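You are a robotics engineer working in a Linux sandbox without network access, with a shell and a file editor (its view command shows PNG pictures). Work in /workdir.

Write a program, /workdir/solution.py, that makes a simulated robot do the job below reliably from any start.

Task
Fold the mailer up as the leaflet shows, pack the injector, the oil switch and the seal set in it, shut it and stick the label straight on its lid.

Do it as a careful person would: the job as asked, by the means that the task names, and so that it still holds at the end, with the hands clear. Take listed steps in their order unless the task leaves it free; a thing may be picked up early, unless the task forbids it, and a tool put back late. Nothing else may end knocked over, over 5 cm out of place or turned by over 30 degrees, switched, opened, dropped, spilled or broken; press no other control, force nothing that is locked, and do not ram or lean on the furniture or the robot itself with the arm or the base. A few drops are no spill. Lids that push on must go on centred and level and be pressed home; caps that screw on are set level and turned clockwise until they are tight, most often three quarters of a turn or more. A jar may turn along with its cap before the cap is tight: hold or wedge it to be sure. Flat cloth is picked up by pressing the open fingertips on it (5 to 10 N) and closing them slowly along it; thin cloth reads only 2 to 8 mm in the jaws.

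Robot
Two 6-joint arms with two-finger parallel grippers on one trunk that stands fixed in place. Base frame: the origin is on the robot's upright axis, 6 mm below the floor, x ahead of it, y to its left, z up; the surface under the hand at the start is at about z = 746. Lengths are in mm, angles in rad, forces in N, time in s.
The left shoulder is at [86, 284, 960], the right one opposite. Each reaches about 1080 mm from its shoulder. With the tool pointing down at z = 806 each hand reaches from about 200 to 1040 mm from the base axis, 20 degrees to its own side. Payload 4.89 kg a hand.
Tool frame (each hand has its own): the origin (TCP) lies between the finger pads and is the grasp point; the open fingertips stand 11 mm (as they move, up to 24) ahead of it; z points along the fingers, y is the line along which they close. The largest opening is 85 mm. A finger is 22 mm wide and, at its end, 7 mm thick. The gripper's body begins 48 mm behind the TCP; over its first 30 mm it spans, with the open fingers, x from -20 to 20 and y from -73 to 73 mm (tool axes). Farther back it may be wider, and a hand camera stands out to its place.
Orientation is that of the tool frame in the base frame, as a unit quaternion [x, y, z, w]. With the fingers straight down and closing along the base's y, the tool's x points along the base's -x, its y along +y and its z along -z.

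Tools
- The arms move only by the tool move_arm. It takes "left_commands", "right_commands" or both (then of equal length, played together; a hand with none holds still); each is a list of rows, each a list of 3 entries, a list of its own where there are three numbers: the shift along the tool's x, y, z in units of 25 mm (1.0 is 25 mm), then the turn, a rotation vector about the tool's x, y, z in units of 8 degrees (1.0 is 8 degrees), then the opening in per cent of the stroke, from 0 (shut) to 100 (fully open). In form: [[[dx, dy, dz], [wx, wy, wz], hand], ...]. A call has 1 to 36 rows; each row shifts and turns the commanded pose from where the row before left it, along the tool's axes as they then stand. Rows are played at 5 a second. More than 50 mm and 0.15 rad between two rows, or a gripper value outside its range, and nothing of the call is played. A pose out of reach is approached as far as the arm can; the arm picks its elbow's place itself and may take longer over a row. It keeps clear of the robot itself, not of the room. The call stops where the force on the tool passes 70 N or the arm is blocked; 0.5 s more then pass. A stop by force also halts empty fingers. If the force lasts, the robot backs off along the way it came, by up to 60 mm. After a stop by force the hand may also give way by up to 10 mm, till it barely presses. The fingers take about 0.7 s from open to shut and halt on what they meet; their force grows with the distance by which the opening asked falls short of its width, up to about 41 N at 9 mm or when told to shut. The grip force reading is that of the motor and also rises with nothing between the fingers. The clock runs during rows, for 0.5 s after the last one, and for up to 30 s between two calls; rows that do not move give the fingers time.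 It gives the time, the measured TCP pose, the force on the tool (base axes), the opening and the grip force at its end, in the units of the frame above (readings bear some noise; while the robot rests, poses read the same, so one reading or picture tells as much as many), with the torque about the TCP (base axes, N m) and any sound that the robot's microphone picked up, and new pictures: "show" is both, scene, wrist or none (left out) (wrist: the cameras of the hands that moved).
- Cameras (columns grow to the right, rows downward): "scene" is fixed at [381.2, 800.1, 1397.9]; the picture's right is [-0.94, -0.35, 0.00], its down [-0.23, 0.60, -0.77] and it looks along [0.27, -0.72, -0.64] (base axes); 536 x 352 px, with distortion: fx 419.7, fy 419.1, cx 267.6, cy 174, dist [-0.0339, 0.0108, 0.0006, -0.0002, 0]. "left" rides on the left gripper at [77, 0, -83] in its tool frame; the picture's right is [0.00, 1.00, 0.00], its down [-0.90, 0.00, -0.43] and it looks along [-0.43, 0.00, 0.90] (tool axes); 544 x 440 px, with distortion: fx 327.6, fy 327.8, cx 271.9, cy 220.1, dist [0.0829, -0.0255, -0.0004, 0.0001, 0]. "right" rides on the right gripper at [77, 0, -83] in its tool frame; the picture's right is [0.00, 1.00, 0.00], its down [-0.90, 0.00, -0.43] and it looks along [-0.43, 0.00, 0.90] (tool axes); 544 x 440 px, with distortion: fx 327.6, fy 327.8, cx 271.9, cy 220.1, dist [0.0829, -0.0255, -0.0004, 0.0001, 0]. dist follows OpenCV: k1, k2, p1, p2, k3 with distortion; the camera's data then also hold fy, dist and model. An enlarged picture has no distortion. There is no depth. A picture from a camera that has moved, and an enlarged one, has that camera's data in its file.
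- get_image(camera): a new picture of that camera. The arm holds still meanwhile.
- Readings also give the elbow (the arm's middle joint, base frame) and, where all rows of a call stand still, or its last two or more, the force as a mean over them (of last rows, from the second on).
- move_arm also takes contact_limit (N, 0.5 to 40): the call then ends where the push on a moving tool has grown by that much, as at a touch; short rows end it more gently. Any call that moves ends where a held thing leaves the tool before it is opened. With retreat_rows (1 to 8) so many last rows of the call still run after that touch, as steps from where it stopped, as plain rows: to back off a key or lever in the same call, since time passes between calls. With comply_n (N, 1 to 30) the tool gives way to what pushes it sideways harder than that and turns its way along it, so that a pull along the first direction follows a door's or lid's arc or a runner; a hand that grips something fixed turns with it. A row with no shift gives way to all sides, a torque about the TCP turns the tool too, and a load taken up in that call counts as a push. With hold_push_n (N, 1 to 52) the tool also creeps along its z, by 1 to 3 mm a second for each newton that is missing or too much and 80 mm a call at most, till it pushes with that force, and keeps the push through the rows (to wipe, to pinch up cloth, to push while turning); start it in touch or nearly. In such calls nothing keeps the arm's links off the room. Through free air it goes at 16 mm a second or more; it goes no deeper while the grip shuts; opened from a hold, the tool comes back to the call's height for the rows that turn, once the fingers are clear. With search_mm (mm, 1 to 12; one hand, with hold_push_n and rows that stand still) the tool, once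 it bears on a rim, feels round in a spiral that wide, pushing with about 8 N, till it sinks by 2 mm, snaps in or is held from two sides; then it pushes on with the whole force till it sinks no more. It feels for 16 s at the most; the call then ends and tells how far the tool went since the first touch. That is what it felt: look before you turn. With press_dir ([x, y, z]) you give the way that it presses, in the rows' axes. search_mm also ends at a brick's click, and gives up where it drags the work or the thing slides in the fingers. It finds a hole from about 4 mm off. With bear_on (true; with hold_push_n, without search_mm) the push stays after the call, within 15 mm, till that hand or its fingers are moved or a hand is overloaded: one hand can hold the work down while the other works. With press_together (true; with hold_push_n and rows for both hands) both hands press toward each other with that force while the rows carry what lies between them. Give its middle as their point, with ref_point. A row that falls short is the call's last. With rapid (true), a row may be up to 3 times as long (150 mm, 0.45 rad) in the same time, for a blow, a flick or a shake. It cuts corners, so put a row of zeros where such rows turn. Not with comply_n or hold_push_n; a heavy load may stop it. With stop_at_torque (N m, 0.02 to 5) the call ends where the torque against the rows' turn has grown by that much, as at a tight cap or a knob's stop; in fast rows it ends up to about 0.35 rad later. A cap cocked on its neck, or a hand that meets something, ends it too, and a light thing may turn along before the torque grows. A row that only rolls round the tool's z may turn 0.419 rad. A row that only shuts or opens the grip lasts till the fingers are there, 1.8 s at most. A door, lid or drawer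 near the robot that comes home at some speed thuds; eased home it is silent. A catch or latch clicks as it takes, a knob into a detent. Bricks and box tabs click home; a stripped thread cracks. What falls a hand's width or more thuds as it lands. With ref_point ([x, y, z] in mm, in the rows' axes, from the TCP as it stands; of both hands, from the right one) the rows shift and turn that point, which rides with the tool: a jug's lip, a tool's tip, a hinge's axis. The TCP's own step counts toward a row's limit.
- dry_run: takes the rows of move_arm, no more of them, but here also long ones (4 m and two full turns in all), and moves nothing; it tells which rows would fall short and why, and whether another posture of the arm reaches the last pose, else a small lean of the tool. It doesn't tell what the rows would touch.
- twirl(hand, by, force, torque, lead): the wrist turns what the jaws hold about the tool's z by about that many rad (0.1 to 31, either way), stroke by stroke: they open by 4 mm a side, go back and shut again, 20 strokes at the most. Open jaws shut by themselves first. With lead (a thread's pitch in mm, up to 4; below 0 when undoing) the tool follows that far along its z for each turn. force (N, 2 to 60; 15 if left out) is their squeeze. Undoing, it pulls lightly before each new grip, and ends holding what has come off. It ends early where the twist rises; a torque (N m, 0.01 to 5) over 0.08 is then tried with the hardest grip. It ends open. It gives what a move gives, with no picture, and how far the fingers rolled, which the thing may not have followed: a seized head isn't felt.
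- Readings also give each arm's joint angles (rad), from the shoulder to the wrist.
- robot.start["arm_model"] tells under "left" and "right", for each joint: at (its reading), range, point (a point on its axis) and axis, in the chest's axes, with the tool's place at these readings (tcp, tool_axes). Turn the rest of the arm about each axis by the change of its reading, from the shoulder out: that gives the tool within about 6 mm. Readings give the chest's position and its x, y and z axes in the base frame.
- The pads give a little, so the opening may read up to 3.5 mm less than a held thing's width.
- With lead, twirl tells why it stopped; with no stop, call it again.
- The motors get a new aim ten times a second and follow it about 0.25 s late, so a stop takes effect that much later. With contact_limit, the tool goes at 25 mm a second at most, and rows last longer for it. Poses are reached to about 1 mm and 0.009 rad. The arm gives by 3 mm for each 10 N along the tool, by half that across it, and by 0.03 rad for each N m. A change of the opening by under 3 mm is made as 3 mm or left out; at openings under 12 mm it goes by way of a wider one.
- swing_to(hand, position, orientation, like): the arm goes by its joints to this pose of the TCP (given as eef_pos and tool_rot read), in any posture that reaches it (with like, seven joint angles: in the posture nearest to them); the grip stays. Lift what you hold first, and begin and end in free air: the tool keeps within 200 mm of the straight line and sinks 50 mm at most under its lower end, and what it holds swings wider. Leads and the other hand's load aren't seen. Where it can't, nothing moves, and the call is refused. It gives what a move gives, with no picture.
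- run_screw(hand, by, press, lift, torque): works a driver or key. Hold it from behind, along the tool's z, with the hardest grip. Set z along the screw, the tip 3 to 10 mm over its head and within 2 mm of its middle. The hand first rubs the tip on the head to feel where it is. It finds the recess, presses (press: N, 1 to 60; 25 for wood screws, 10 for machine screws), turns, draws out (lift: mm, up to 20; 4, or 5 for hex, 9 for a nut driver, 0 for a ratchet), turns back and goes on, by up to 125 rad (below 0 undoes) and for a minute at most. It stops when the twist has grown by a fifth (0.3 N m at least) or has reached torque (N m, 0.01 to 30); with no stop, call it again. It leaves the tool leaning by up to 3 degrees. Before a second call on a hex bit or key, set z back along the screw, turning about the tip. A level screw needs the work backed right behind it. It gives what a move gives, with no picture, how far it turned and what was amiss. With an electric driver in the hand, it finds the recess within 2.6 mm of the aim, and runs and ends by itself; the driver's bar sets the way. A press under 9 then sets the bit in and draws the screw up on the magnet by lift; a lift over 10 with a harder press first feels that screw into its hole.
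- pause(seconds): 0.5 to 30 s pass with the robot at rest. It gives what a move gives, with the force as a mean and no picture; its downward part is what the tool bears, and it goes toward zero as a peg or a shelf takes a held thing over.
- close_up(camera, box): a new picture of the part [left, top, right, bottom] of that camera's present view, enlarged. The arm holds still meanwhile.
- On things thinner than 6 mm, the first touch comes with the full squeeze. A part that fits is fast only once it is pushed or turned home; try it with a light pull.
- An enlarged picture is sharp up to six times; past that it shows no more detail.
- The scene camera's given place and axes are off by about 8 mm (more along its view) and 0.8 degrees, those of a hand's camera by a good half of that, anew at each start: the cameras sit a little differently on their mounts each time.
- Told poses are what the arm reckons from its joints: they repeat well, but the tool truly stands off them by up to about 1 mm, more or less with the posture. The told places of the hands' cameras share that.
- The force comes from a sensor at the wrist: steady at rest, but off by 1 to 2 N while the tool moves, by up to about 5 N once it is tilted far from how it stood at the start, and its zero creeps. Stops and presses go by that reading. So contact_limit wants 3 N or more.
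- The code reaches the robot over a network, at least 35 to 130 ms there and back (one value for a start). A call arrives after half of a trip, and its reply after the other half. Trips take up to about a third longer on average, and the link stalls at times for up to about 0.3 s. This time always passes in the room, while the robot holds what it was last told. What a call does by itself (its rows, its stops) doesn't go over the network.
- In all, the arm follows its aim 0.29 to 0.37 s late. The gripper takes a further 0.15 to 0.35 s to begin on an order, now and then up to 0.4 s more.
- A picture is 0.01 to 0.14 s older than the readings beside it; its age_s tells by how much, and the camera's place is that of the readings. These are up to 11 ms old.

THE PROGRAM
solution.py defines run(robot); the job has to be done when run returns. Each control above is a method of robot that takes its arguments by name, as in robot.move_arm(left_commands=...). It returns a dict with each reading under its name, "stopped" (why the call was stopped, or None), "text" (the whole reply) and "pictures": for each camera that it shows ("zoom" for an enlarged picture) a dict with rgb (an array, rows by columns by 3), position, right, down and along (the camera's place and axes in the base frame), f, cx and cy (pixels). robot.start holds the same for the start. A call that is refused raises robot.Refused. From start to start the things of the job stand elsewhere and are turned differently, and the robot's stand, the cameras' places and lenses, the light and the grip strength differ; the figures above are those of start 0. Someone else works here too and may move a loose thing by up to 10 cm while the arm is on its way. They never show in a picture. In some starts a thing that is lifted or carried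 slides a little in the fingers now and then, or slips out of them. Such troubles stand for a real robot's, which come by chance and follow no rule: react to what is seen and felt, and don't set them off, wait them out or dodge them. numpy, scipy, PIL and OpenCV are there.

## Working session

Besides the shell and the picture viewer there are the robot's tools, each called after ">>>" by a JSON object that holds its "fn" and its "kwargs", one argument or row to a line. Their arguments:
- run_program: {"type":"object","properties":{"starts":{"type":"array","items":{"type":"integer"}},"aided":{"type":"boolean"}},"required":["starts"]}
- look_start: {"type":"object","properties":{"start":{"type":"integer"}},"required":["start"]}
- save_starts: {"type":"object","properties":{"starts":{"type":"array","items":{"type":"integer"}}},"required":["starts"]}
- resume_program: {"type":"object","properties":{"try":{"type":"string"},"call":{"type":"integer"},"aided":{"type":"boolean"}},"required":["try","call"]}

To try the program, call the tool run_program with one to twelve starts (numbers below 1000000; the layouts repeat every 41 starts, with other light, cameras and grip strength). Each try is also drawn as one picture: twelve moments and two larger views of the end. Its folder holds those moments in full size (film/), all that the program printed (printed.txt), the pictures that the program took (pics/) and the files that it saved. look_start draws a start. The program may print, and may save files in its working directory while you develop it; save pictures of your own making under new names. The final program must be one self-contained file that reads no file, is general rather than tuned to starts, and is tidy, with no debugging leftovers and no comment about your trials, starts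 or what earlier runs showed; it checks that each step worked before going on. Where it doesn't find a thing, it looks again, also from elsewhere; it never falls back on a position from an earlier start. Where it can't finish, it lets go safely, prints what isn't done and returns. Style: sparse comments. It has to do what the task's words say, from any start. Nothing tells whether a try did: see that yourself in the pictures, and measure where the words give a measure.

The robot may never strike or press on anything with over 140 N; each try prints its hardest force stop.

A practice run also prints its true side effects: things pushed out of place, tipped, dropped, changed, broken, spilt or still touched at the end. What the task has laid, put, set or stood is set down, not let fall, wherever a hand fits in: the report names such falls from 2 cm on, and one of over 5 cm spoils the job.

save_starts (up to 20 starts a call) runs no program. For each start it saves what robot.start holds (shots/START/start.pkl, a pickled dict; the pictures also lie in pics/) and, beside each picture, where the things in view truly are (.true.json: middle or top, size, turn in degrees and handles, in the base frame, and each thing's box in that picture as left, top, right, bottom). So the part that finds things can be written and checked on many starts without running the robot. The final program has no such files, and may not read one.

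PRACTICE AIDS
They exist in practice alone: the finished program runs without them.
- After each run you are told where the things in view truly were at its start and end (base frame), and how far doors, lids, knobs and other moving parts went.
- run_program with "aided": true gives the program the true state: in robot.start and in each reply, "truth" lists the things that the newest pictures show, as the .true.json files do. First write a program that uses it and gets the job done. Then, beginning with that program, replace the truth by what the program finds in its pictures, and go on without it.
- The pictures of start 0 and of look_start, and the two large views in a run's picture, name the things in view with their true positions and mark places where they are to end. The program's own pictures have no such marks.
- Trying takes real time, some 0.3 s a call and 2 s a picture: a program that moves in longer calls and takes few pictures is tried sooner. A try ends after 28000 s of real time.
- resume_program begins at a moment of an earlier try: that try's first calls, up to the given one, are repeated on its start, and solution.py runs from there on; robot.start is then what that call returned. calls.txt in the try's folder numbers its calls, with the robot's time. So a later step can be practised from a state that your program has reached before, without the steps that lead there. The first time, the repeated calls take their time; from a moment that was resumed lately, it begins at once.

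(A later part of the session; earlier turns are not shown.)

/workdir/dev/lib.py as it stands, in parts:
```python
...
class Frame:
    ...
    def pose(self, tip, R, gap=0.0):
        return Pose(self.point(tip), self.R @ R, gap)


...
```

```bash
cd /workdir && for r in 047_start21 047_start9 037_start0; do echo == $r; grep -E 'STAGE|SEE' runs/$r/log.txt | python3 -c "
import sys,re
last=None
for l in sys.stdin:
    if l.startswith('STAGE'): print('[%s]'%l.split()[1],end=' '); continue
    m=dict(re.findall(r'(Rtop|Rinner)=(?:\d+/)?(\d+)',l))
    if len(m)==2 and m!=last: print(' '.join(l.split()[1:3]),m['Rtop']+'/'+m['Rinner'],end='; '); last=m
print()"; done; grep -A32 -m1 'SEE closed' runs/037_start0/log.txt | cut -c1-110; grep -A22 -m1 'SEE closed' runs/047_start9/log.txt | cut -c1-110
```

```text
== 047_start21
[survey] [place_blank] [raise_back] [raise_front] [right_wall] flap 10 7/6; flap 150 51/95; [right_latch] closed 19.8 53/114; [left_wall] measure 0.88 81/99; [left_roll] flap 150 81/100; [pack] measure 0.89 79/100; measure 0.90 78/102; [fold_wings] [fold_tuck] held err 78/103; measure 0.95 76/103; [shut] [stick_label] 
== 047_start9
[survey] [place_blank] [raise_back] [raise_front] [right_wall] flap 10 7/6; flap 150 47/101; [right_latch] closed 18.3 54/117; [left_wall] measure 0.82 82/98; [left_roll] flap 150 82/99; closed 9.0 81/99; [pack] measure 0.86 79/100; measure 0.88 78/101; [fold_wings] [fold_tuck] held err 78/102; measure 0.99 77/102; [shut] [stick_label] 
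== 037_start0
[survey] [place_blank] [raise_back] [raise_front] [right_wall] flap 10 6/6; [right_latch] closed 8.9 59/117; closed 11.9 60/119; [left_wall] measure 0.99 88/92; [left_roll] [pack] measure 0.90 85/94; [fold_wings] [fold_tuck] held err 85/96; measure 0.24 84/96; 
SEE closed 8.9 err 0.6,2.3,1.8 1.2d t1 | Lbe=-9 Rinner=117 Rtop=59 back=82 front=82
t=206.7 | r 100,32,27 e 0,0,0 F 0,1,0 g 10.3 stopped in row 3 (right hand): the held thing left the tool; the 
t=208.8 | r 100,32,16 e 0,0,9 F 3,-1,20 g 10.3
t=210.1 | r 100,31,15 e 0,-1,13 F 3,-1,29 g 10.3
t=211.2 | r 100,31,15 e 0,-1,17 F 5,0,39 g 10.3
t=212.3 | r 99,31,14 e -1,-1,19 F 6,0,45 g 10.3
t=213.4 | r 99,31,14 e -1,-1,22 F 8,-3,52 g 10.3
t=214.6 | r 99,31,14 e -1,-1,25 F 6,-3,59 g 10.8
t=217.3 | r 100,31,21 e 0,-1,1 F 0,1,-1 g 26.5
t=220.5 | r 100,31,32 e 0,-1,0 F 0,0,-4 g 9.7
SEE closed 11.9 err 1.6,2.2,2.8 1.2d t1 | Lbe=-9 Rinner=119 Rtop=60 back=83 front=83
t=222.9 | r 100,32,17 e 0,0,10 F 3,1,21 g 9.7
t=224.2 | r 100,31,16 e 0,-1,14 F 6,-2,31 g 9.9
t=225.4 | r 100,32,15 e 0,0,17 F 6,-2,37 g 9.9
t=226.5 | r 100,31,13 e 0,-1,18 F 6,-2,43 g 9.9 heard: click, click
t=228.4 | r 100,31,20 e 0,-1,0 F 1,0,-1 g 26.0
t=230.6 | r 100,10,95 e 0,0,0 F 0,1,0 g 29.9
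t=231.7 | l -44,14,35 e -1,1,5 F 1,2,-1 g 0.0
t=233.4 | l -150,10,135 e 0,0,5 F 1,2,-1 g 0.0
STAGE left_wall 119 t=233
t=236.0 | r 100,-8,32 e 0,0,0 F 0,0,0 g 40.5
t=238.4 | r 100,-8,33 e 0,0,1 F 0,0,0 g 9.7
t=241.3 | r 100,-9,33 e 0,-1,1 F 0,0,-1 g 9.7
t=243.2 | l -175,32,193 e -1,0,5 F 1,2,-1 g 0.0
SEE measure 0.99 err 0.2,0.7,0.8 -0.4d t0 front=88/88 back=87/88 Rfe=90/90 Rbe=90/90 Router=90/90 Rtop=90/88 R
t=245.9 | l -124,94,24 e 0,1,6 F 1,1,-1 g 0.0
t=253.8 | l -66,35,20 e 0,1,7 F 0,1,0 g 0.0
t=257.1 | l -66,35,20 e 0,1,7 F 0,1,-1 g 0.0
SEE held 154 err 0.2,0.7,0.8 -0.4d t0 | Lbe=155
t=259.8 | l -129,37,20 e 0,2,6 F 1,3,0 g 0.0
t=261.1 | l -185,19,88 e -1,1,5 F 1,3,0 g 0.0
t=263.4 | l -124,-93,16 e 0,1,6 F 1,0,1 g 0.0
t=271.4 | l -67,-32,20 e 0,2,6 F 0,1,-1 g 0.0
SEE closed 18.3 err 2.0,-0.4,2.2 -0.6d t1 | Lbe=-5 Rinner=117 Rtop=54 back=81 front=82
t=206.1 | r 101,33,18 e 1,1,11 F 2,-1,21 g 9.6
t=207.4 | r 101,33,17 e 1,1,15 F 5,-3,32 g 9.3
t=208.6 | r 101,32,16 e 1,0,18 F 6,-3,39 g 9.6
t=209.7 | r 101,32,15 e 1,0,20 F 5,-3,45 g 9.6
t=210.8 | r 101,32,14 e 1,0,22 F 3,-4,50 g 9.6 heard: click, click
t=212.7 | r 100,32,20 e 0,0,0 F -1,1,0 g 26.1
t=214.0 | r 100,10,95 e 0,0,0 F -1,1,0 g 30.0
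t=215.1 | l -44,14,27 e 0,0,-2 F -2,1,0 g 0.0
t=216.8 | l -150,9,129 e 0,-1,-1 F -1,1,0 g 0.0
STAGE left_wall 111 t=217
t=219.4 | r 100,-8,32 e 0,0,0 F 0,0,0 g 40.5
t=221.7 | r 100,-8,32 e 0,0,0 F 0,0,0 g 9.6
t=224.6 | r 100,-9,32 e 0,-1,0 F 0,0,0 g 9.6
t=226.5 | l -173,32,186 e 1,1,-2 F -2,1,0 g 0.0
SEE measure 0.82 err -0.2,-1.6,1.2 -0.2d t0 front=88/88 back=87/88 Rfe=90/90 Rbe=90/90 Router=89/90 Rtop=90/82
t=229.1 | l -125,91,17 e 1,1,-2 F -2,2,0 g 0.0
t=237.0 | l -65,34,11 e 1,0,-2 F -2,1,0 g 0.0
t=240.3 | l -65,34,11 e 1,0,-2 F -2,1,0 g 0.0
SEE held 154 err -0.1,-0.6,1.2 -0.2d t0 | Lbe=156 Lfe=-15 Rinner=98 Rtop=82
t=242.9 | l -129,36,12 e 0,1,-2 F -1,2,0 g 0.0
t=244.2 | l -183,19,81 e 1,0,-2 F -2,1,0 g 0.0
t=246.5 | l -121,-95,8 e 0,1,-1 F 0,0,0 g 0.0
```

```bash
cd /workdir
for s in 1 9; do sed -n '/STAGE left_roll/,/STAGE pack/p' runs/047_start$s/log.txt | cut -c1-130 | sed 's/stopped in row.*left the.*/LEFT/; s/err [-0-9., ]*d t0//; s/Rinner.*//' | tail -n +7; done
```

```text
SEE flap 150 F3  | Linner=49 Ltop=99 
t=293.2 | l -96,31,31 e 4,-1,-1 F 10,-1,0 g 23.6
SEE closed 18.7 err -3.6,2.6,2.8 -0.2d t1 | Linner=64 Ltop=97 
t=295.6 | l -96,31,26 e 4,-1,19 F 5,-8,41 g 23.6
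t=296.8 | l -95,32,23 e 5,0,21 F 5,-5,47 g 24.4
t=297.9 | l -94,32,17 e 6,0,19 F 5,-3,41 g 24.8
t=298.9 | l -95,32,16 e 5,0,21 F 5,-2,44 g 24.8
t=300.0 | l -95,32,14 e 5,0,22 F 6,-5,52 g 24.8
t=301.1 | l -95,32,14 e 5,0,25 F 7,-3,53 g 24.8
t=303.1 | l -99,32,19 e 1,0,-1 F 4,-1,0 g 27.1
t=306.2 | l -100,31,30 e 0,-1,-2 F 1,-1,-3 g 10.8
SEE closed 9.8 err -1.6,2.8,6.8 -0.2d t3 | Linner=109 Ltop=69 
t=308.5 | l -99,32,17 e 1,0,10 F 0,-2,24 g 10.3
t=309.8 | l -99,32,16 e 1,0,14 F -1,-3,34 g 10.3
t=310.9 | l -99,32,16 e 1,0,18 F -1,-3,42 g 10.3
t=311.9 | l -99,32,16 e 1,0,21 F -2,-3,48 g 10.3
t=313.0 | l -99,32,15 e 1,0,23 F -3,-3,55 g 10.3
t=314.8 | l -100,31,18 e 0,-1,-2 F 0,0,0 g 25.9
t=317.9 | l -100,31,30 e 0,-1,-2 F 1,-1,-3 g 9.6
SEE closed 19.6 err -0.5,1.8,3.8 -0.2d t1 | Linner=104 Ltop=76 
t=320.2 | l -99,32,20 e 1,0,13 F -4,-4,29 g 9.6 heard: click, click
t=321.5 | l -99,32,17 e 1,0,15 F -4,-2,33 g 9.6
t=322.6 | l -99,32,15 e 1,0,17 F -5,-2,38 g 9.6
t=324.4 | l -99,31,18 e 1,-1,-2 F 0,-1,0 g 26.4
t=326.3 | l -99,9,93 e 1,-1,-2 F 0,0,-1 g 29.5
STAGE pack 171 t=326
t=276.3 | r 99,-9,32 e -1,0,0 F -2,0,0 g 9.6 | l -89,32,28 e 0,0,0 F 2,1,0 g 33.9
SEE flap 150 F0  | Linner=49 Ltop=99 
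t=279.5 | l -96,32,33 e 4,0,1 F 8,-1,0 g 23.1
SEE closed 26.7 err -2.8,1.0,3.2 0.0d t1 | Linner=65 Ltop=97 
t=281.9 | l -96,32,28 e 4,0,21 F 1,-4,43 g 22.8
t=283.2 | l -96,32,25 e 4,0,23 F -1,-4,48 g 23.7
t=284.3 | l -95,32,22 e 5,0,24 F 0,-3,48 g 24.3
t=285.4 | l -95,32,18 e 5,0,23 F 2,-1,47 g 24.0
t=287.2 | l -96,32,16 e 4,0,24 F 0,-4,47 g 21.6
t=288.3 | l -96,31,14 e 4,-1,25 F 0,-7,53 g 21.6
t=290.2 | l -100,32,20 e 0,0,0 F -1,1,-1 g 26.4
t=293.3 | l -100,32,30 e 0,0,-2 F 0,1,-4 g 9.9
SEE closed 9.0 err -0.7,1.8,6.2 0.0d t2 | Linner=110 Ltop=70 
t=295.7 | l -100,33,16 e 0,1,9 F -2,0,18 g 9.6 heard: click, click
t=297.0 | l -99,32,14 e 1,0,12 F -3,0,26 g 9.6
t=298.1 | l -99,32,13 e 1,0,15 F -4,0,35 g 9.6
t=299.2 | l -99,32,13 e 1,0,18 F -6,-1,41 g 9.6
t=301.3 | l -100,32,19 e 0,0,-1 F -1,1,-1 g 26.1
t=302.6 | l -100,10,95 e 0,0,0 F -1,0,-1 g 30.0
STAGE pack 156 t=303
```

```bash
cd /workdir && for s in 1 9 21; do echo == $s; sed -n '/STAGE pack/,$p' runs/047_start$s/log.txt | grep -E 'CART|SEE (lid|first|press|held)|tuck=|wing=|LAB|letter|label|pick|heard' | sed 's/stopped in row.*left the.*/LEFT/; s/err [-0-9., ]*d t0//; s/[LR]inner=[0-9]* *//g; s/[LR]top=[0-9]* *//g; s/feed.*//; s/SEE //; s/ | */|/' | cut -c1-90 | awk '!/^CART/{if(c){printf "%s; ", c; c=""}; printf "%s; ", $0} /^CART/{a[$2]=$0} END{print ""; for(k in a) print a[k]}'; done
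```

```text
== 1
pick injector [-0.3  0.  11.3] -0.0; pick oil switch [ 1.4  0.4 16.3] 0.0; pick seal set [-0.1 -1.5 11.3] -0.1; held 157 |Lwing=157; measure 1.00  Lwing=93/93|; held 157 |Rwing=154; measure 1.00  Rwing=92/91|; held |tuck=83; measure 0.96  tuck=42/43|; first |; lid 58 F [ 1. -6.  7.] |lid=56 tuck=108; lid 65 F [ 1. -5.  5.] |lid=63 tuck=108; lid 70 F [ 0. -1.  3.] |lid=68 tuck=103; lid 80 F [ 0. -1.  4.] |lid=78 tuck=99; lid 88 F [-0. -1.  3.] |lid=86; measure 0.94  lid=84/86 tuck=91/94 Rwing=92/90 Lwing=94/93|; pressed |; STAGE stick_label 302 t=554; label support 1.00; label support 1.00; LAB shut -1,2,8 y0 t0 z-2,17 ; LAB peeled -1,10,29 y-2 t23 z-1,59 ; LAB hanging 2,18,68 y8 t47 z29,106 ; lettering [0.82 0.   0.   0.  ]; LAB low 0,2,16 y1 t12 z2,30  F 1,1,2 0.4; LAB dabbed 0,1,-0 y1 t2 z-2,3  F 1,-2,-0 0.0; LAB dabbed 0,1,-0 y1 t2 z-2,2  F 1,-1,-0 0.0; LAB dabbed 0,1,-0 y1 t2 z-2,2  F 1,-2,0 0.0; measure 0.93  lid=84/92 tuck=91/88 Rwing=92/90 Lwing=94/93|; lettering [0.93 0.   1.   0.5 ]; 
CART oil switch 53.2,-11.0,3 86d / 51.9,-9.5,19 -89d t0
CART seal set -20.5,-18.8,3 0d / -21.7,-18.2,14 1d t0
CART injector -26.7,31.0,3 1d / -24.7,29.7,14 -0d t0
== 9
pick injector [-0.9  0.9 11.7] -0.1; pick oil switch [-0.5 -0.8 16.7] -0.0; pick seal set [-1.1 -1.  11.7] -0.4; held 157 |Lwing=157; measure 0.98  Lwing=93/93|; held 157 |Rwing=157; measure 1.00  Rwing=93/92|; held |tuck=83; measure 0.99  tuck=42/42|; first |lid=5 tuck=80; lid 58 F [-0. -5.  4.] |lid=61 tuck=109; lid 65 F [-1. -4.  3.] |lid=68 tuck=108; lid 70 F [-1. -2.  2.] |lid=72 tuck=102; lid 80 F [-0. -0.  5.] |lid=77 tuck=100; lid 88 F [-3. -2.  7.] |lid=81 tuck=97; measure 0.96  lid=82/81 tuck=92/97 Rwing=94/92 Lwing=94/93|; pressed |; STAGE stick_label 288 t=538; label support 1.00; label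 support 1.00; LAB shut -0,2,9 y-0 t0 z-1,18 ; LAB peeled -0,11,29 y-2 t22 z0,59 ; LAB hanging 1,18,68 y8 t47 z30,107 ; lettering [ 0.84  0.    2.   -0.5 ]; LAB low -0,3,17 y-0 t13 z2,32  F -1,2,0 0.3; LAB dabbed -0,1,1 y-0 t2 z-2,3  F -2,1,0 0.0; LAB dabbed -0,1,0 y-0 t2 z-2,2  F -1,1,0 0.0; LAB dabbed -0,1,0 y-0 t2 z-2,2  F -2,0,1 0.0; measure 0.96  lid=84/92 tuck=91/88 Rwing=94/92 Lwing=94/93|; lettering [ 0.91 -1.    2.   -1.  ]; 
CART oil switch 50.4,-11.4,3 -90d / 53.3,-12.6,20 90d t0
CART seal set -19.8,-19.8,3 0d / -19.5,-21.5,15 -0d t0
CART injector -26.4,29.0,3 2d / -24.1,27.9,15 1d t0
== 21
pick injector [ 0.4 -0.8 10.9] 0.4; pick oil switch [-0.3  1.  15.9] 0.2; pick seal set [ 1.6  0.1 10.9] -0.5; held 157 |Lwing=154; measure 0.97  Lwing=92/91|; held 157 |Rwing=158; measure 1.00  Rwing=95/94|; held |Rwing=94 tuck=82; measure 0.95  tuck=42/41|Rwing=94; first |Rwing=94 lid=6 tuck=80; lid 58 F [-0. -6.  5.] |Rwing=94 lid=61 tuck=111; lid 65 F [-0. -4.  3.] |Rwing=94 lid=67 tuck=112; lid 70 F [ 0. -3.  4.] |Rwing=94 lid=70 tuck=105; lid 80 F [ 2. -4.  6.] |Rwing=94 lid=76 tuck=100; lid 88 F [ 0. -4.  9.] |Rwing=94 lid=81 tuck=97; measure 0.97  lid=81/80 tuck=92/98 Rwing=95/94 Lwing=93/91|; pressed |Rwing=94; STAGE stick_label 287 t=552; label support 1.00; label support 1.00; LAB shut -0,1,8 y0 t0 z-1,18 ; LAB peeled -2,8,29 y-2 t23 z-1,59 ; LAB hanging 2,20,68 y7 t47 z30,107 ; lettering [ 0.8 -1.   1.   0. ]; LAB low -0,4,15 y0 t12 z1,29  F -1,0,3 0.5; LAB dabbed 1,3,0 y0 t2 z-3,2  F 1,-0,0 0.0; LAB dabbed 1,3,-1 y0 t2 z-3,1  F 1,-0,0 0.0; LAB dabbed 1,3,-1 y0 t2 z-3,1  F 1,-0,-0 0.0; measure 0.94  lid=84/92 tuck=91/88 Rwing=95/94 Lwing=93/91|; lettering [0.94 0.   2.   0.5 ]; end |Rwing=94; 
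CART oil switch 49.2,-11.7,3 -87d / 52.2,-12.6,19 -89d t0
CART seal set -20.3,-24.0,3 -0d / -21.2,-23.7,14 -0d t0
CART injector -27.6,26.5,3 1d / -26.6,25.0,14 1d t0
```

```bash
cd /workdir && wc -l dev/*.py && cat mk.py
```

```text
   83 dev/dbg.py
  244 dev/fold.py
   73 dev/geom.py
  130 dev/label.py
  149 dev/lib.py
   38 dev/main.py
   79 dev/pack.py
  328 dev/place.py
  335 dev/see.py
  113 dev/shut.py
 1572 total
"""mk.py FIRST LAST [run]  -> debug solution.py;  mk.py final -> the finished one"""
import sys,re,glob,os,py_compile
os.chdir('/workdir')
FILES=[f for f in 'lib geom see place fold pack shut label main'.split() if os.path.exists(f'dev/{f}.py')]
s=''.join(open(f'dev/{f}.py').read() for f in FILES)
a=sys.argv[1:]
if a[0]=='final':
    s=''.join(l for l in s.splitlines(True) if '# DEBUG' not in l)
else:
    r=None
    if len(a)>2:
        d=glob.glob('runs/'+a[2]+'*')[0];f=f'{d}/s_{a[0]}.txt'
        r=open(f if os.path.exists(f) else d+'/s_next.txt').read();print('resume',d[5:],'call',eval(r)[0])
    s+=open('dev/dbg.py').read()+(open('dev/exp.py').read() if os.path.exists('dev/exp.py') else '')+f'\nFIRST,LAST={a[0]!r},{a[1]!r}\nRESUME={r}\n'
open('solution.py','w').write(s);py_compile.compile('solution.py',doraise=True);os.system('date')
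```

```bash
cd /workdir && cat dev/lib.py dev/geom.py
```

```text
import re
import numpy as np
import cv2
from scipy.ndimage import maximum_filter1d
from scipy.optimize import least_squares
from scipy.spatial.transform import Rotation as Rot

UP = np.array([0.0, 0.0, 1.0])
HAND = {1: 'right', -1: 'left'}


def vec(*a):
    return np.array(a, float)


def unit(a):
    a = np.asarray(a, float)
    return a / np.linalg.norm(a)


def turn(axis, deg):
    return cv2.Rodrigues(np.eye(3)['xyz'.index(axis)] * np.radians(deg))[0]


def sind(a):
    return np.sin(np.radians(a))


def cosd(a):
    return np.cos(np.radians(a))


def wrap(a, period=360.0):
    return (a + period / 2) % period - period / 2


def aim(z, x):
    """Tool axes with the fingers along z and the camera on the side of x."""
    z = unit(z)
    y = unit(np.cross(z, x))
    return np.column_stack([np.cross(y, z), y, z])


DOWN = aim(-UP, (-1, 0, 0))


def tip_length(gap):
    """How far the fingertips stand ahead of the TCP at this opening."""
    return np.sqrt(57.5 ** 2 - (gap / 2 - 5.5) ** 2) - 33.0


class Halt(Exception):
    pass


class Pose:
    """Point midway between the fingertips, tool axes and opening in mm."""

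    def __init__(self, tip, R, gap):
        self.tip, self.R, self.gap = np.asarray(tip, float), R, float(gap)

    @property
    def tcp(self):
        return self.tip - self.R[:, 2] * tip_length(self.gap)

    def moved(self, d=(0, 0, 0), gap=None):
        return Pose(self.tip + np.asarray(d, float), self.R, self.gap if gap is None else gap)


def between(a, b, t):
    rv = Rot.from_matrix(a.R.T @ b.R).as_rotvec()
    return Pose(a.tip + t * (b.tip - a.tip), a.R @ Rot.from_rotvec(t * rv).as_matrix(), a.gap + t * (b.gap - a.gap))


class Frame:
    def __init__(self, origin, yaw):
        self.o, self.yaw, self.R = np.asarray(origin, float), yaw, turn('z', yaw)

    def point(self, *p):
        return self.o + self.R @ np.array(p, float).ravel()

    def local(self, p):
        return (np.asarray(p) - self.o) @ self.R

    def pose(self, tip, R, gap=0.0):
        return Pose(self.point(tip), self.R @ R, gap)


def rows_along(poses):
    return [[(a.R.T @ (b.tcp - a.tcp) / 25).tolist(),
             (Rot.from_matrix(a.R.T @ b.R).as_rotvec(degrees=True) / 8).tolist(),
             float(np.clip(b.gap / 0.85, 0, 100))] for a, b in zip(poses, poses[1:])]


class Rig:
    def __init__(self, robot):
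        self.robot, self.last = robot, robot.start
        self.at = {h: self.measured(h, min(85.0, self.width(h))) for h in HAND.values()}
        self.clicks = 0

    def measured(self, h, gap=None):
        gap = self.at[h].gap if gap is None else gap
        R = Rot.from_quat(self.last[h + '_tool_rot']).as_matrix()
        return Pose(np.array(self.last[h + '_eef_pos']) + R[:, 2] * tip_length(gap), R, gap)

    def force(self, h):
        return np.array(self.last[h + '_ft_force'])

    def width(self, h):
        return self.last[h + '_grip_width']

    def reaches(self, h, poses):
        return 'fall short' not in self.robot.dry_run(**{h + '_commands': rows_along([self.at[h]] + poses)})['text']

    def move(self, paths, speed=170.0, rest=0, **options):
        """Play way points for one hand or both, then rows at rest. Tells whether a touch ended the move."""
        paths = {h: [p] if isinstance(p, Pose) else list(p) for h, p in paths.items()}
        track = {h: [self.at[h]] for h in paths}
        for k in range(max(len(p) for p in paths.values())):
            legs = {h: (track[h][-1], p[min(k, len(p) - 1)]) for h, p in paths.items()}
            n = max(max(np.linalg.norm(b.tip - a.tip) / min(speed / 5, 42), abs(b.gap - a.gap) / 30,
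                        Rot.from_matrix(a.R.T @ b.R).magnitude() / 0.14) for a, b in legs.values())
            n = max(1, int(np.ceil(n - 1e-6)))
            for h, (a, b) in legs.items():
                track[h] += [between(a, b, (i + 1) / n) for i in range(n)]
        track = {h: t[1:] + [t[-1]] * rest for h, t in track.items()}
        rows = {h + '_commands': rows_along([self.at[h]] + t[:36]) for h, t in track.items()}
        self.last = self.robot.move_arm(**rows, **options)
        text, total = self.last['text'], len(next(iter(track.values())))
        self.clicks += sum(line.count('click') for line in text.splitlines() if line.startswith('heard'))
        short = 'out of reach' in text
        cut = re.search(r'row (\d+)', text) if short or self.last['stopped'] else None
        played = min(total, int(cut.group(1)) if cut else 36)
        self.at.update({h: t[played - 1] for h, t in track.items()})
        ahead = {h: t[played:] for h, t in track.items()}
        if cut:
            # A stop leaves both hands where they stand.
            ahead = {h: [p] + ahead.get(h, []) for h, p in self.at.items()}
            self.at = {h: self.measured(h) for h in self.at}
        log(self, paths)  # DEBUG
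        if 'as much as was asked' in text:
            return True
        if short:
            raise Halt('a pose is out of reach')
        idle = any('(%s hand)' % h in text for h in self.at if h not in paths)
        if self.last['stopped'] and 'left the tool' not in text and not idle:
            raise Halt('the arm was %s' % self.last['stopped'].split(';')[0])
        return bool(played < total or cut) and self.move(ahead, speed, **options)


# The blank, flat, in its own frame: x to the right, y toward the lid, z up from the table.
# name: (parent, point on the crease, way the panel extends, outline)
def both_halves(half):
    return half + [(-x, y) for x, y in reversed(half)]


PANELS = {
    'base': (None, (0, 0), (0, 1), both_halves([(103.2, -61.5), (103.2, 61.5)])),
    'front': ('base', (0, -61.5), (0, -1),
              both_halves([(4, -111.8), (8.5, -115.5), (10.5, -122.3), (100, -122.3), (100, -61.5)])),
    'back': ('base', (0, 61.5), (0, 1), both_halves([(100, 61.5), (100, 122.6)])),
    'lid': ('back', (0, 122.6), (0, 1), both_halves([(92, 122.6), (92, 242.3)])),
    'tuck': ('lid', (0, 242.3), (0, 1),
             both_halves([(87.5, 242.3), (87.5, 277), (84.5, 286.5), (77, 294.4), (66, 297.5)])),
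}
EAR = [(100, 65), (110, 65.5), (152.5, 65.6), (157.3, 70), (157.3, 105), (133, 118), (100, 121)]
WING = [(92, 125.5), (104, 127.8), (117, 136.8), (131, 153.3), (144, 176), (144, 217.5), (92, 236.4)]
for side in (1, -1):
    for name, parent, crease, outline in (
            ('front ear', 'front', 100, [(x, -y) for x, y in reversed(EAR)]),
            ('back ear', 'back', 100, EAR),
            ('wing', 'lid', 92, WING),
            ('outer', 'base', 103.2, [(103.2, -62.5), (164.2, -62.5), (164.2, 62.5), (103.2, 62.5)]),
            ('top', ('outer', side), 164.2, [(164.2, -59), (171.1, -59), (171.1, 59), (164.2, 59)]),
            ('inner', ('top', side), 171.1, [(171.1, -59), (230.3, -56), (230.3, 56), (171.1, 59)])):
        PANELS[name, side] = (parent, (side * crease, 0), (side, 0), [(side * x, y) for x, y in outline][::side])


def panel_frame(name, angles, panels=PANELS):
    """Turn and shift that take a point of the flat blank to its place in the folded one."""
    parent, crease, way, _ = panels[name]
    if parent is None:
        return np.eye(3), np.zeros(3)
    R0, t0 = panel_frame(parent, angles, panels)
    R = cv2.Rodrigues(vec(way[1], -way[0], 0) * np.radians(angles.get(name, 0.0)))[0]
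    pivot = vec(*crease, 1.5)
    return R0 @ R, t0 + R0 @ (pivot - R @ pivot)


def lean(tilt, toward, camera):
    """Tool axes with the wrist leaning toward a bearing and the camera on the side of another."""
    axis = vec(-sind(toward), cosd(toward), 0)
    return Rot.from_rotvec(axis * np.radians(tilt)).as_matrix() @ aim(-UP, (cosd(camera), sind(camera), 0))


# Corners of the shut fingers' ends, from the point between the tips.
TIP_HULL = np.array([(sx * x, sy * y, z) for sx in (1, -1) for sy in (1, -1) for x, y, z in
                     ((6, 7.3, 0), (9.5, 7.3, -1.5), (11, 7.3, -5), (7, 12.5, -6.5), (7, 14.3, -12))])


def touching(point, push, R):
    """Where the tip of shut fingers stands when they bear on a face at a point."""
    hull = TIP_HULL @ R.T
    depth = hull @ push
    weight = np.exp(depth - depth.max())
    contact = weight @ hull / weight.sum()
    return np.asarray(point, float) - contact - push * (depth.max() - contact @ push)


def behind(name, spot, angles, R):
    """Tip position of shut fingers that bear on a panel's outer face."""
    Rp, t = panel_frame(name, angles)
    return touching(Rp @ vec(*spot, 0) + t, Rp[:, 2], R)

def slant(side, tilt, toward, camera):
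    """As lean, with bearings given for the right hand and mirrored for the left."""
    return lean(tilt, *[a if side > 0 else 180 - a for a in (toward, camera)])


def tilted(side, out, forward):
    """Tool axes with the camera toward the robot, leaning outward from the mailer and toward the robot."""
    return turn('y', side * out) @ turn('x', forward) @ lean(0, 0, -90)
```

```bash
cd /workdir && cat dev/fold.py
```

```text
def hold(g, hand, spot, R):
    """Pin the card to the table."""
    g.move({hand: [above(g.M, spot, R, 45), above(g.M, spot, R, 9)]})
    g.move({hand: above(g.M, spot, R, -13)}, speed=30)


def rise(g, hand, by):
    g.move({hand: [g.at[hand].moved(UP * 14), g.at[hand].moved(UP * by)]}, speed=100)


def carried_by(name):
    return [name] + [n for child, panel in PANELS.items() if panel[0] == name for n in carried_by(child)]


def measure(g, views, ranges):
    """Update the mailer's place and the angles of the panels named, which lie within the ranges given."""
    moved = [n for name in ranges for n in carried_by(name)]
    state = MAILER.fit(g.box, views, dict(x=6, y=6, yaw=3), (16, 10, 5), [n for n in PANELS if n not in moved])
    for name, (low, high) in ranges.items():
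        state = MAILER.scan(state, views, name, np.arange(low, high, 1.0), carried_by(name))
    loose = {n: 2 for n in PANELS if abs(state.get(n, 0)) > 20} | {n: 5 for n in moved}
    g.box = MAILER.fit(state, views, dict(x=3, y=3, yaw=1) | loose, (8, 4, 2.5, 2))
    versus(g, 'measure %.2f' % MAILER.support(g.box, views, moved).mean(), [n for n in loose if abs(g.box[n]) > 3 and (n in moved or not g.box.get(('top', -1)))])  # DEBUG
    if (MAILER.support(g.box, views, moved) - 0.5).sum() <= 0:
        raise Halt('the mailer is not as expected')


def on_tuck(g, back):
    """The slanted fingers bear on the right rim of the tuck flap."""
    r, below = np.interp(back, (0, 90), (208, 194)), 16 + 16 * max(0, cosd(back))
    return g.M.pose((69, 61.5 + r * cosd(back) + below * sind(back), r * sind(back) - below * cosd(back)),
                    lean(46, 0, 180))


def on_wall(g, name, spot, angle, R):
    """Near the end of a wall's travel the push goes straight down, so that the blank stays put."""
    return g.M.pose(behind(name, spot, {name: min(angle, 148)}, R) - UP * 0.9 * max(0, angle - 148), R)


def on_back(g, back):
    R = lean(7, 70, 180)
    return on_wall(g, 'back', (0, 108), back, R)


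def on_front(g, front):
    R = lean(np.interp(front, (30, 110), (29, 5)), -90, 0)
    return on_wall(g, 'front', (40, -np.interp(front, (0, 60), (117, 108))), front, R)


def start_back(g):
    """Tip the blank over the table's edge to get a finger under its far end, and break the back crease."""
    M, upright, R = g.M, lean(0, 0, -90), lean(46, 0, 180)
    lever = 100 - g.edge.local(M.o)[1]
    g.move({'left': [above(M, (-10, -100), upright, z) for z in (60, 7)],
            'right': [M.pose((135, 272, 120), R), M.pose((110, 272, 14), R)]})
    g.move({'left': above(M, (-10, -100), upright, 3 - 0.28 * lever)}, speed=20, rest=1)
    g.move({'right': M.pose((69, 272, 12), R)}, speed=60)
    g.move({'left': above(M, (-10, -100), upright, 10)}, speed=30)
    rise(g, 'left', 40)
    hold(g, 'left', (-50, 15), lean(30, 180, -90))
    g.box['back'] = 75
    g.move({'right': [on_tuck(g, a) for a in (15, 30, 45, 60, 75)]}, speed=120)
    tell(g, 'up', 'scene')  # DEBUG
    g.box['back'] = 35
    g.move({'right': [on_tuck(g, a) for a in (60, 45, 28)]}, speed=120)
    rise(g, 'left', 40)


def raise_back(g):
    start_back(g)
    hold(g, 'left', (-205, 15), lean(25, 180, -90))
    bend = 158
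    for _ in range(4):
        R, aside = lean(20, 20, 180), 110 * g.M.R[:, 0]
        arc = [on_tuck(g, a) for a in np.linspace(g.box['back'] - 10, 130, 8)]
        down = [g.M.pose(behind('lid', (50, 205), {'back': 127}, R), R), on_back(g, 128)]
        g.box['back'] = 128
        g.move({'right': arc}, speed=150)
        g.move({'right': down}, speed=100)
        g.box['back'] = bend
        g.move({'right': on_back(g, bend)}, speed=40, rest=40)
        tell(g, 'held %d' % bend, 'right')  # DEBUG
        g.box['back'] = 128
        g.move({'right': down[-1]}, speed=60)
        g.move({'right': [down[0], arc[-1]]}, speed=100)
        g.box['back'] = bend - 72
        arc = [on_tuck(g, a) for a in np.linspace(130, 62, 6)]
        g.move({'right': arc}, speed=120)
        views = g.look({'right': [arc[-1].moved(aside), viewpoint(g.M, (70, 50, 70), 360, tilted(1, 45, 0))]})
        g.box.update({('back ear', s): -10 for s in HAND})
        measure(g, views, {'back': (15, 110)})
        if g.box['back'] > 83 or bend >= 163:
            break
        bend = min(163, bend + 1.2 * (88 - g.box['back']))
        start = on_tuck(g, g.box['back'] - 10)
        g.move({'right': [start.moved(aside), start]})
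    rise(g, 'left', 90)


def raise_front(g):
    g.move({'left': g.M.pose((-70, 0, 100), lean(30, -163, -90))})
    hold(g, 'left', (-50, 9), lean(30, -163, -90))
    under, out = on_front(g, 0).moved(UP * -8), -g.M.R[:, 1]
    g.move({'right': [under.moved(20 * out + UP * 90), under.moved(20 * out + UP * 5)]})
    g.move({'right': under}, speed=60)
    bend, start = 158, 0
    for _ in range(3):
        g.box['front'] = bend
        g.move({'right': [on_front(g, a) for a in np.linspace(start, bend, 11)]}, speed=60, rest=40)
        tell(g, 'held %d' % bend, 'right')  # DEBUG
        g.box['front'] = bend - 72
        g.move({'right': [on_front(g, a) for a in np.linspace(bend, 55, 7)]}, speed=60)
        views = g.look({'right': [g.at['right'].moved(UP * 60), viewpoint(g.M, (70, -20, 30), 320, tilted(1, 40, -17))]})
        g.box.update({('front ear', s): -14 for s in HAND})
        measure(g, views, {'front': (15, 100)} | {('front ear', s): (-35, 10) for s in HAND})
        if g.box['front'] > 83 or bend >= 163:
            break
        bend, start = min(163, bend + 1.2 * (90 - g.box['front'])), 55
        g.move({'right': [on_front(g, start).moved(UP * 60), on_front(g, start)]})


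def on_ear(g, side, end, angle):
    wall = 'back' if end > 0 else 'front'
    ear = wall + ' ear', side
    R = tilted(side, np.interp(angle, (0, 70, 160), (42, 38, 33) if end > 0 else (5, 22, 22)),
               np.interp(angle, (0, 45, 160), (-15, 10, 19) if end > 0 else (6, 0, -18)))
    return g.M.pose(behind(ear, (side * 143, end * 80), {wall: 86, ear: angle}, R), R)


def backed_off(pose, by):
    return pose.moved(-by * pose.R[:, 2])


def look_at_side(g, side):
    return g.look({HAND[side]: viewpoint(g.M, (side * 90, 5, 30), 290, tilted(side, 28, 0))})


def fold_ears(g, side):
    hand = HAND[side]
    ears = {1: ('back ear', side), -1: ('front ear', side)}
    bends = {1: 154, -1: 154}
    for _ in range(4):
        for end, bend in bends.items():
            start = g.box.get(ears[end], 0) - 20
            first = on_ear(g, side, end, start)
            g.move({hand: [backed_off(first, 90), first]})
            g.box[ears[end]] = bend
            g.move({hand: [on_ear(g, side, end, a) for a in np.linspace(start, bend, 10)]}, speed=70, rest=30)
            tell(g, 'held %d' % bend, hand)  # DEBUG
            g.box[ears[end]] = 90
            g.move({hand: [on_ear(g, side, end, a) for a in np.linspace(bend, 60, 6)]}, speed=70)
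            g.move({hand: backed_off(g.at[hand], 90)})
        measure(g, look_at_side(g, side), {ear: (-20, 125) for ear in ears.values()})
        bends = {end: min(170, bend + 1.3 * (93 - g.box[ears[end]])) for end, bend in bends.items()
                 if g.box[ears[end]] < 86}
        if not bends:
            return


def on_flap(g, side, outer, curl):
    """The inner finger bears on the side flap, and the outer one backs the wall once the flap curls over."""
    total = outer + curl
    R = tilted(side, np.interp(total, (30, 100, 205, 240), (32, 14, 14, 7)),
               np.interp(total, (30, 100, 220), (-12, 15, 38)))
    Rp, t = panel_frame(('inner', side), {('outer', side): outer, ('top', side): curl / 2, ('inner', side): curl / 2})
    out = R[:, 1] * np.sign(R[0, 1] * side)
    hull = np.vstack([TIP_HULL, TIP_HULL * (1, 0, 1)]) @ R.T
    depth = (hull[hull @ out < 0.1] @ Rp[:, 2]).max()
    corner = t + Rp @ vec(side * np.interp(total, (10, 60, 100, 240), (226, 210, 206, 213)),
                          np.interp(total, (30, 100, 220), (-53, -15, 32)), -depth)
    gap = np.interp(curl, (10, 60), (0, 1)) * max(0, np.interp(curl, (100, 125), (114, 106)) - side * corner[0]) / abs(out[0])
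    return g.M.pose(corner + out * gap / 2, R, gap)


def roll_side(g, side):
    hand = HAND[side]
    out = side * g.M.R[:, 0]
    under = on_flap(g, side, 0, 0).moved(4 * out - 12 * UP)
    g.move({hand: [under.moved(20 * out + UP * 90), under.moved(20 * out + UP * 5)]})
    g.move({hand: under}, speed=60)
    for steps, speed in (([(a, min(a, 10)) for a in range(0, 91, 15)], 80),
                         ([(90, a) for a in (30, 50, 70, 85, 105, 120, 135, 150)], 50)):
        outer, curl = steps[-1]
        g.box.update({('outer', side): outer, ('top', side): curl / 2, ('inner', side): curl / 2})
        g.move({hand: [on_flap(g, side, *step) for step in steps]}, speed=speed)
        tell(g, 'flap %d F%.0f' % (curl, g.force(hand)[2]), hand, 'scene')  # DEBUG


def latch_side(g, side):
    """Squeeze the wall flat, and press its rolled edge with the palm until both tabs click into their slots."""
    hand, R = HAND[side], tilted(side, 0, 38)
    g.clicks = 2 * fake(g)  # DEBUG
    for gap in (6, 6, 0, 6, 0):
        shut = g.M.pose((side * 100, 32, 32), R, gap)
        g.move({hand: [between(g.at[hand], shut, t) for t in np.linspace(0.1, 1, 8)]}, rest=4)
        tell(g, 'closed %s' % g.last.get(hand + '_finger_force'), hand)  # DEBUG
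        for z in (7, 2, -2, -5, -8, -11):
            g.move({hand: g.M.pose((side * 100, 32, z), R, gap)}, speed=20, rest=1)
            if g.force(hand)[2] > (35 if g.clicks > 1 else 55):
                break
        g.move({hand: [g.M.pose((side * 100, 32, 20), R, gap), g.M.pose((side * 100, 32, 20), R, 26)]}, rest=2)
        if g.clicks > 1:
            break
    else:
        raise Halt('the tabs of the %s wall did not click home' % hand)
    g.clicks = 0
    g.box.update({(n, side): 90 for n in ('top', 'inner', 'front ear', 'back ear')}, front=88, back=88)
    g.move({hand: g.M.pose((side * 100, 10, 95), tilted(side, 0, 20), 30)})


def grip_wall(g, side, v=-8, forward=0):
    pose = g.M.pose((side * 100, v, 32), tilted(side, 0, forward), 40)
    g.move({HAND[side]: [backed_off(pose, 65), pose]})
    g.move({HAND[side]: g.at[HAND[side]].moved(gap=0)}, rest=4)


def shift_box(g, side, goal):
    """Slide the box by the wall that is gripped."""
    grip = g.at[HAND[side]]
    pose = goal.pose(g.M.local(grip.tip), g.M.R.T @ grip.R)
    g.box.update(x=goal.o[0], y=goal.o[1], yaw=goal.yaw)
    g.move({HAND[side]: pose}, speed=70, rest=1)


def right_wall(g):
    fold_ears(g, 1)
    roll_side(g, 1)
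    g.move({'left': g.at['left'].moved(UP * 8)})
def right_latch(g):  # DEBUG
    latch_side(g, 1)
    rise(g, 'left', 30)
    g.move({'left': g.M.pose((-150, 10, 130), tilted(-1, 25, 0))})


def left_wall(g):
    grip_wall(g, 1)
    shift_box(g, 1, workplace(g, 170, OVERHANG - 3))
    measure(g, look_at_side(g, -1), {(n, -1): (-25, 10) for n in ('front ear', 'back ear')})
    fold_ears(g, -1)
def left_roll(g):  # DEBUG
    roll_side(g, -1)
    latch_side(g, -1)
```

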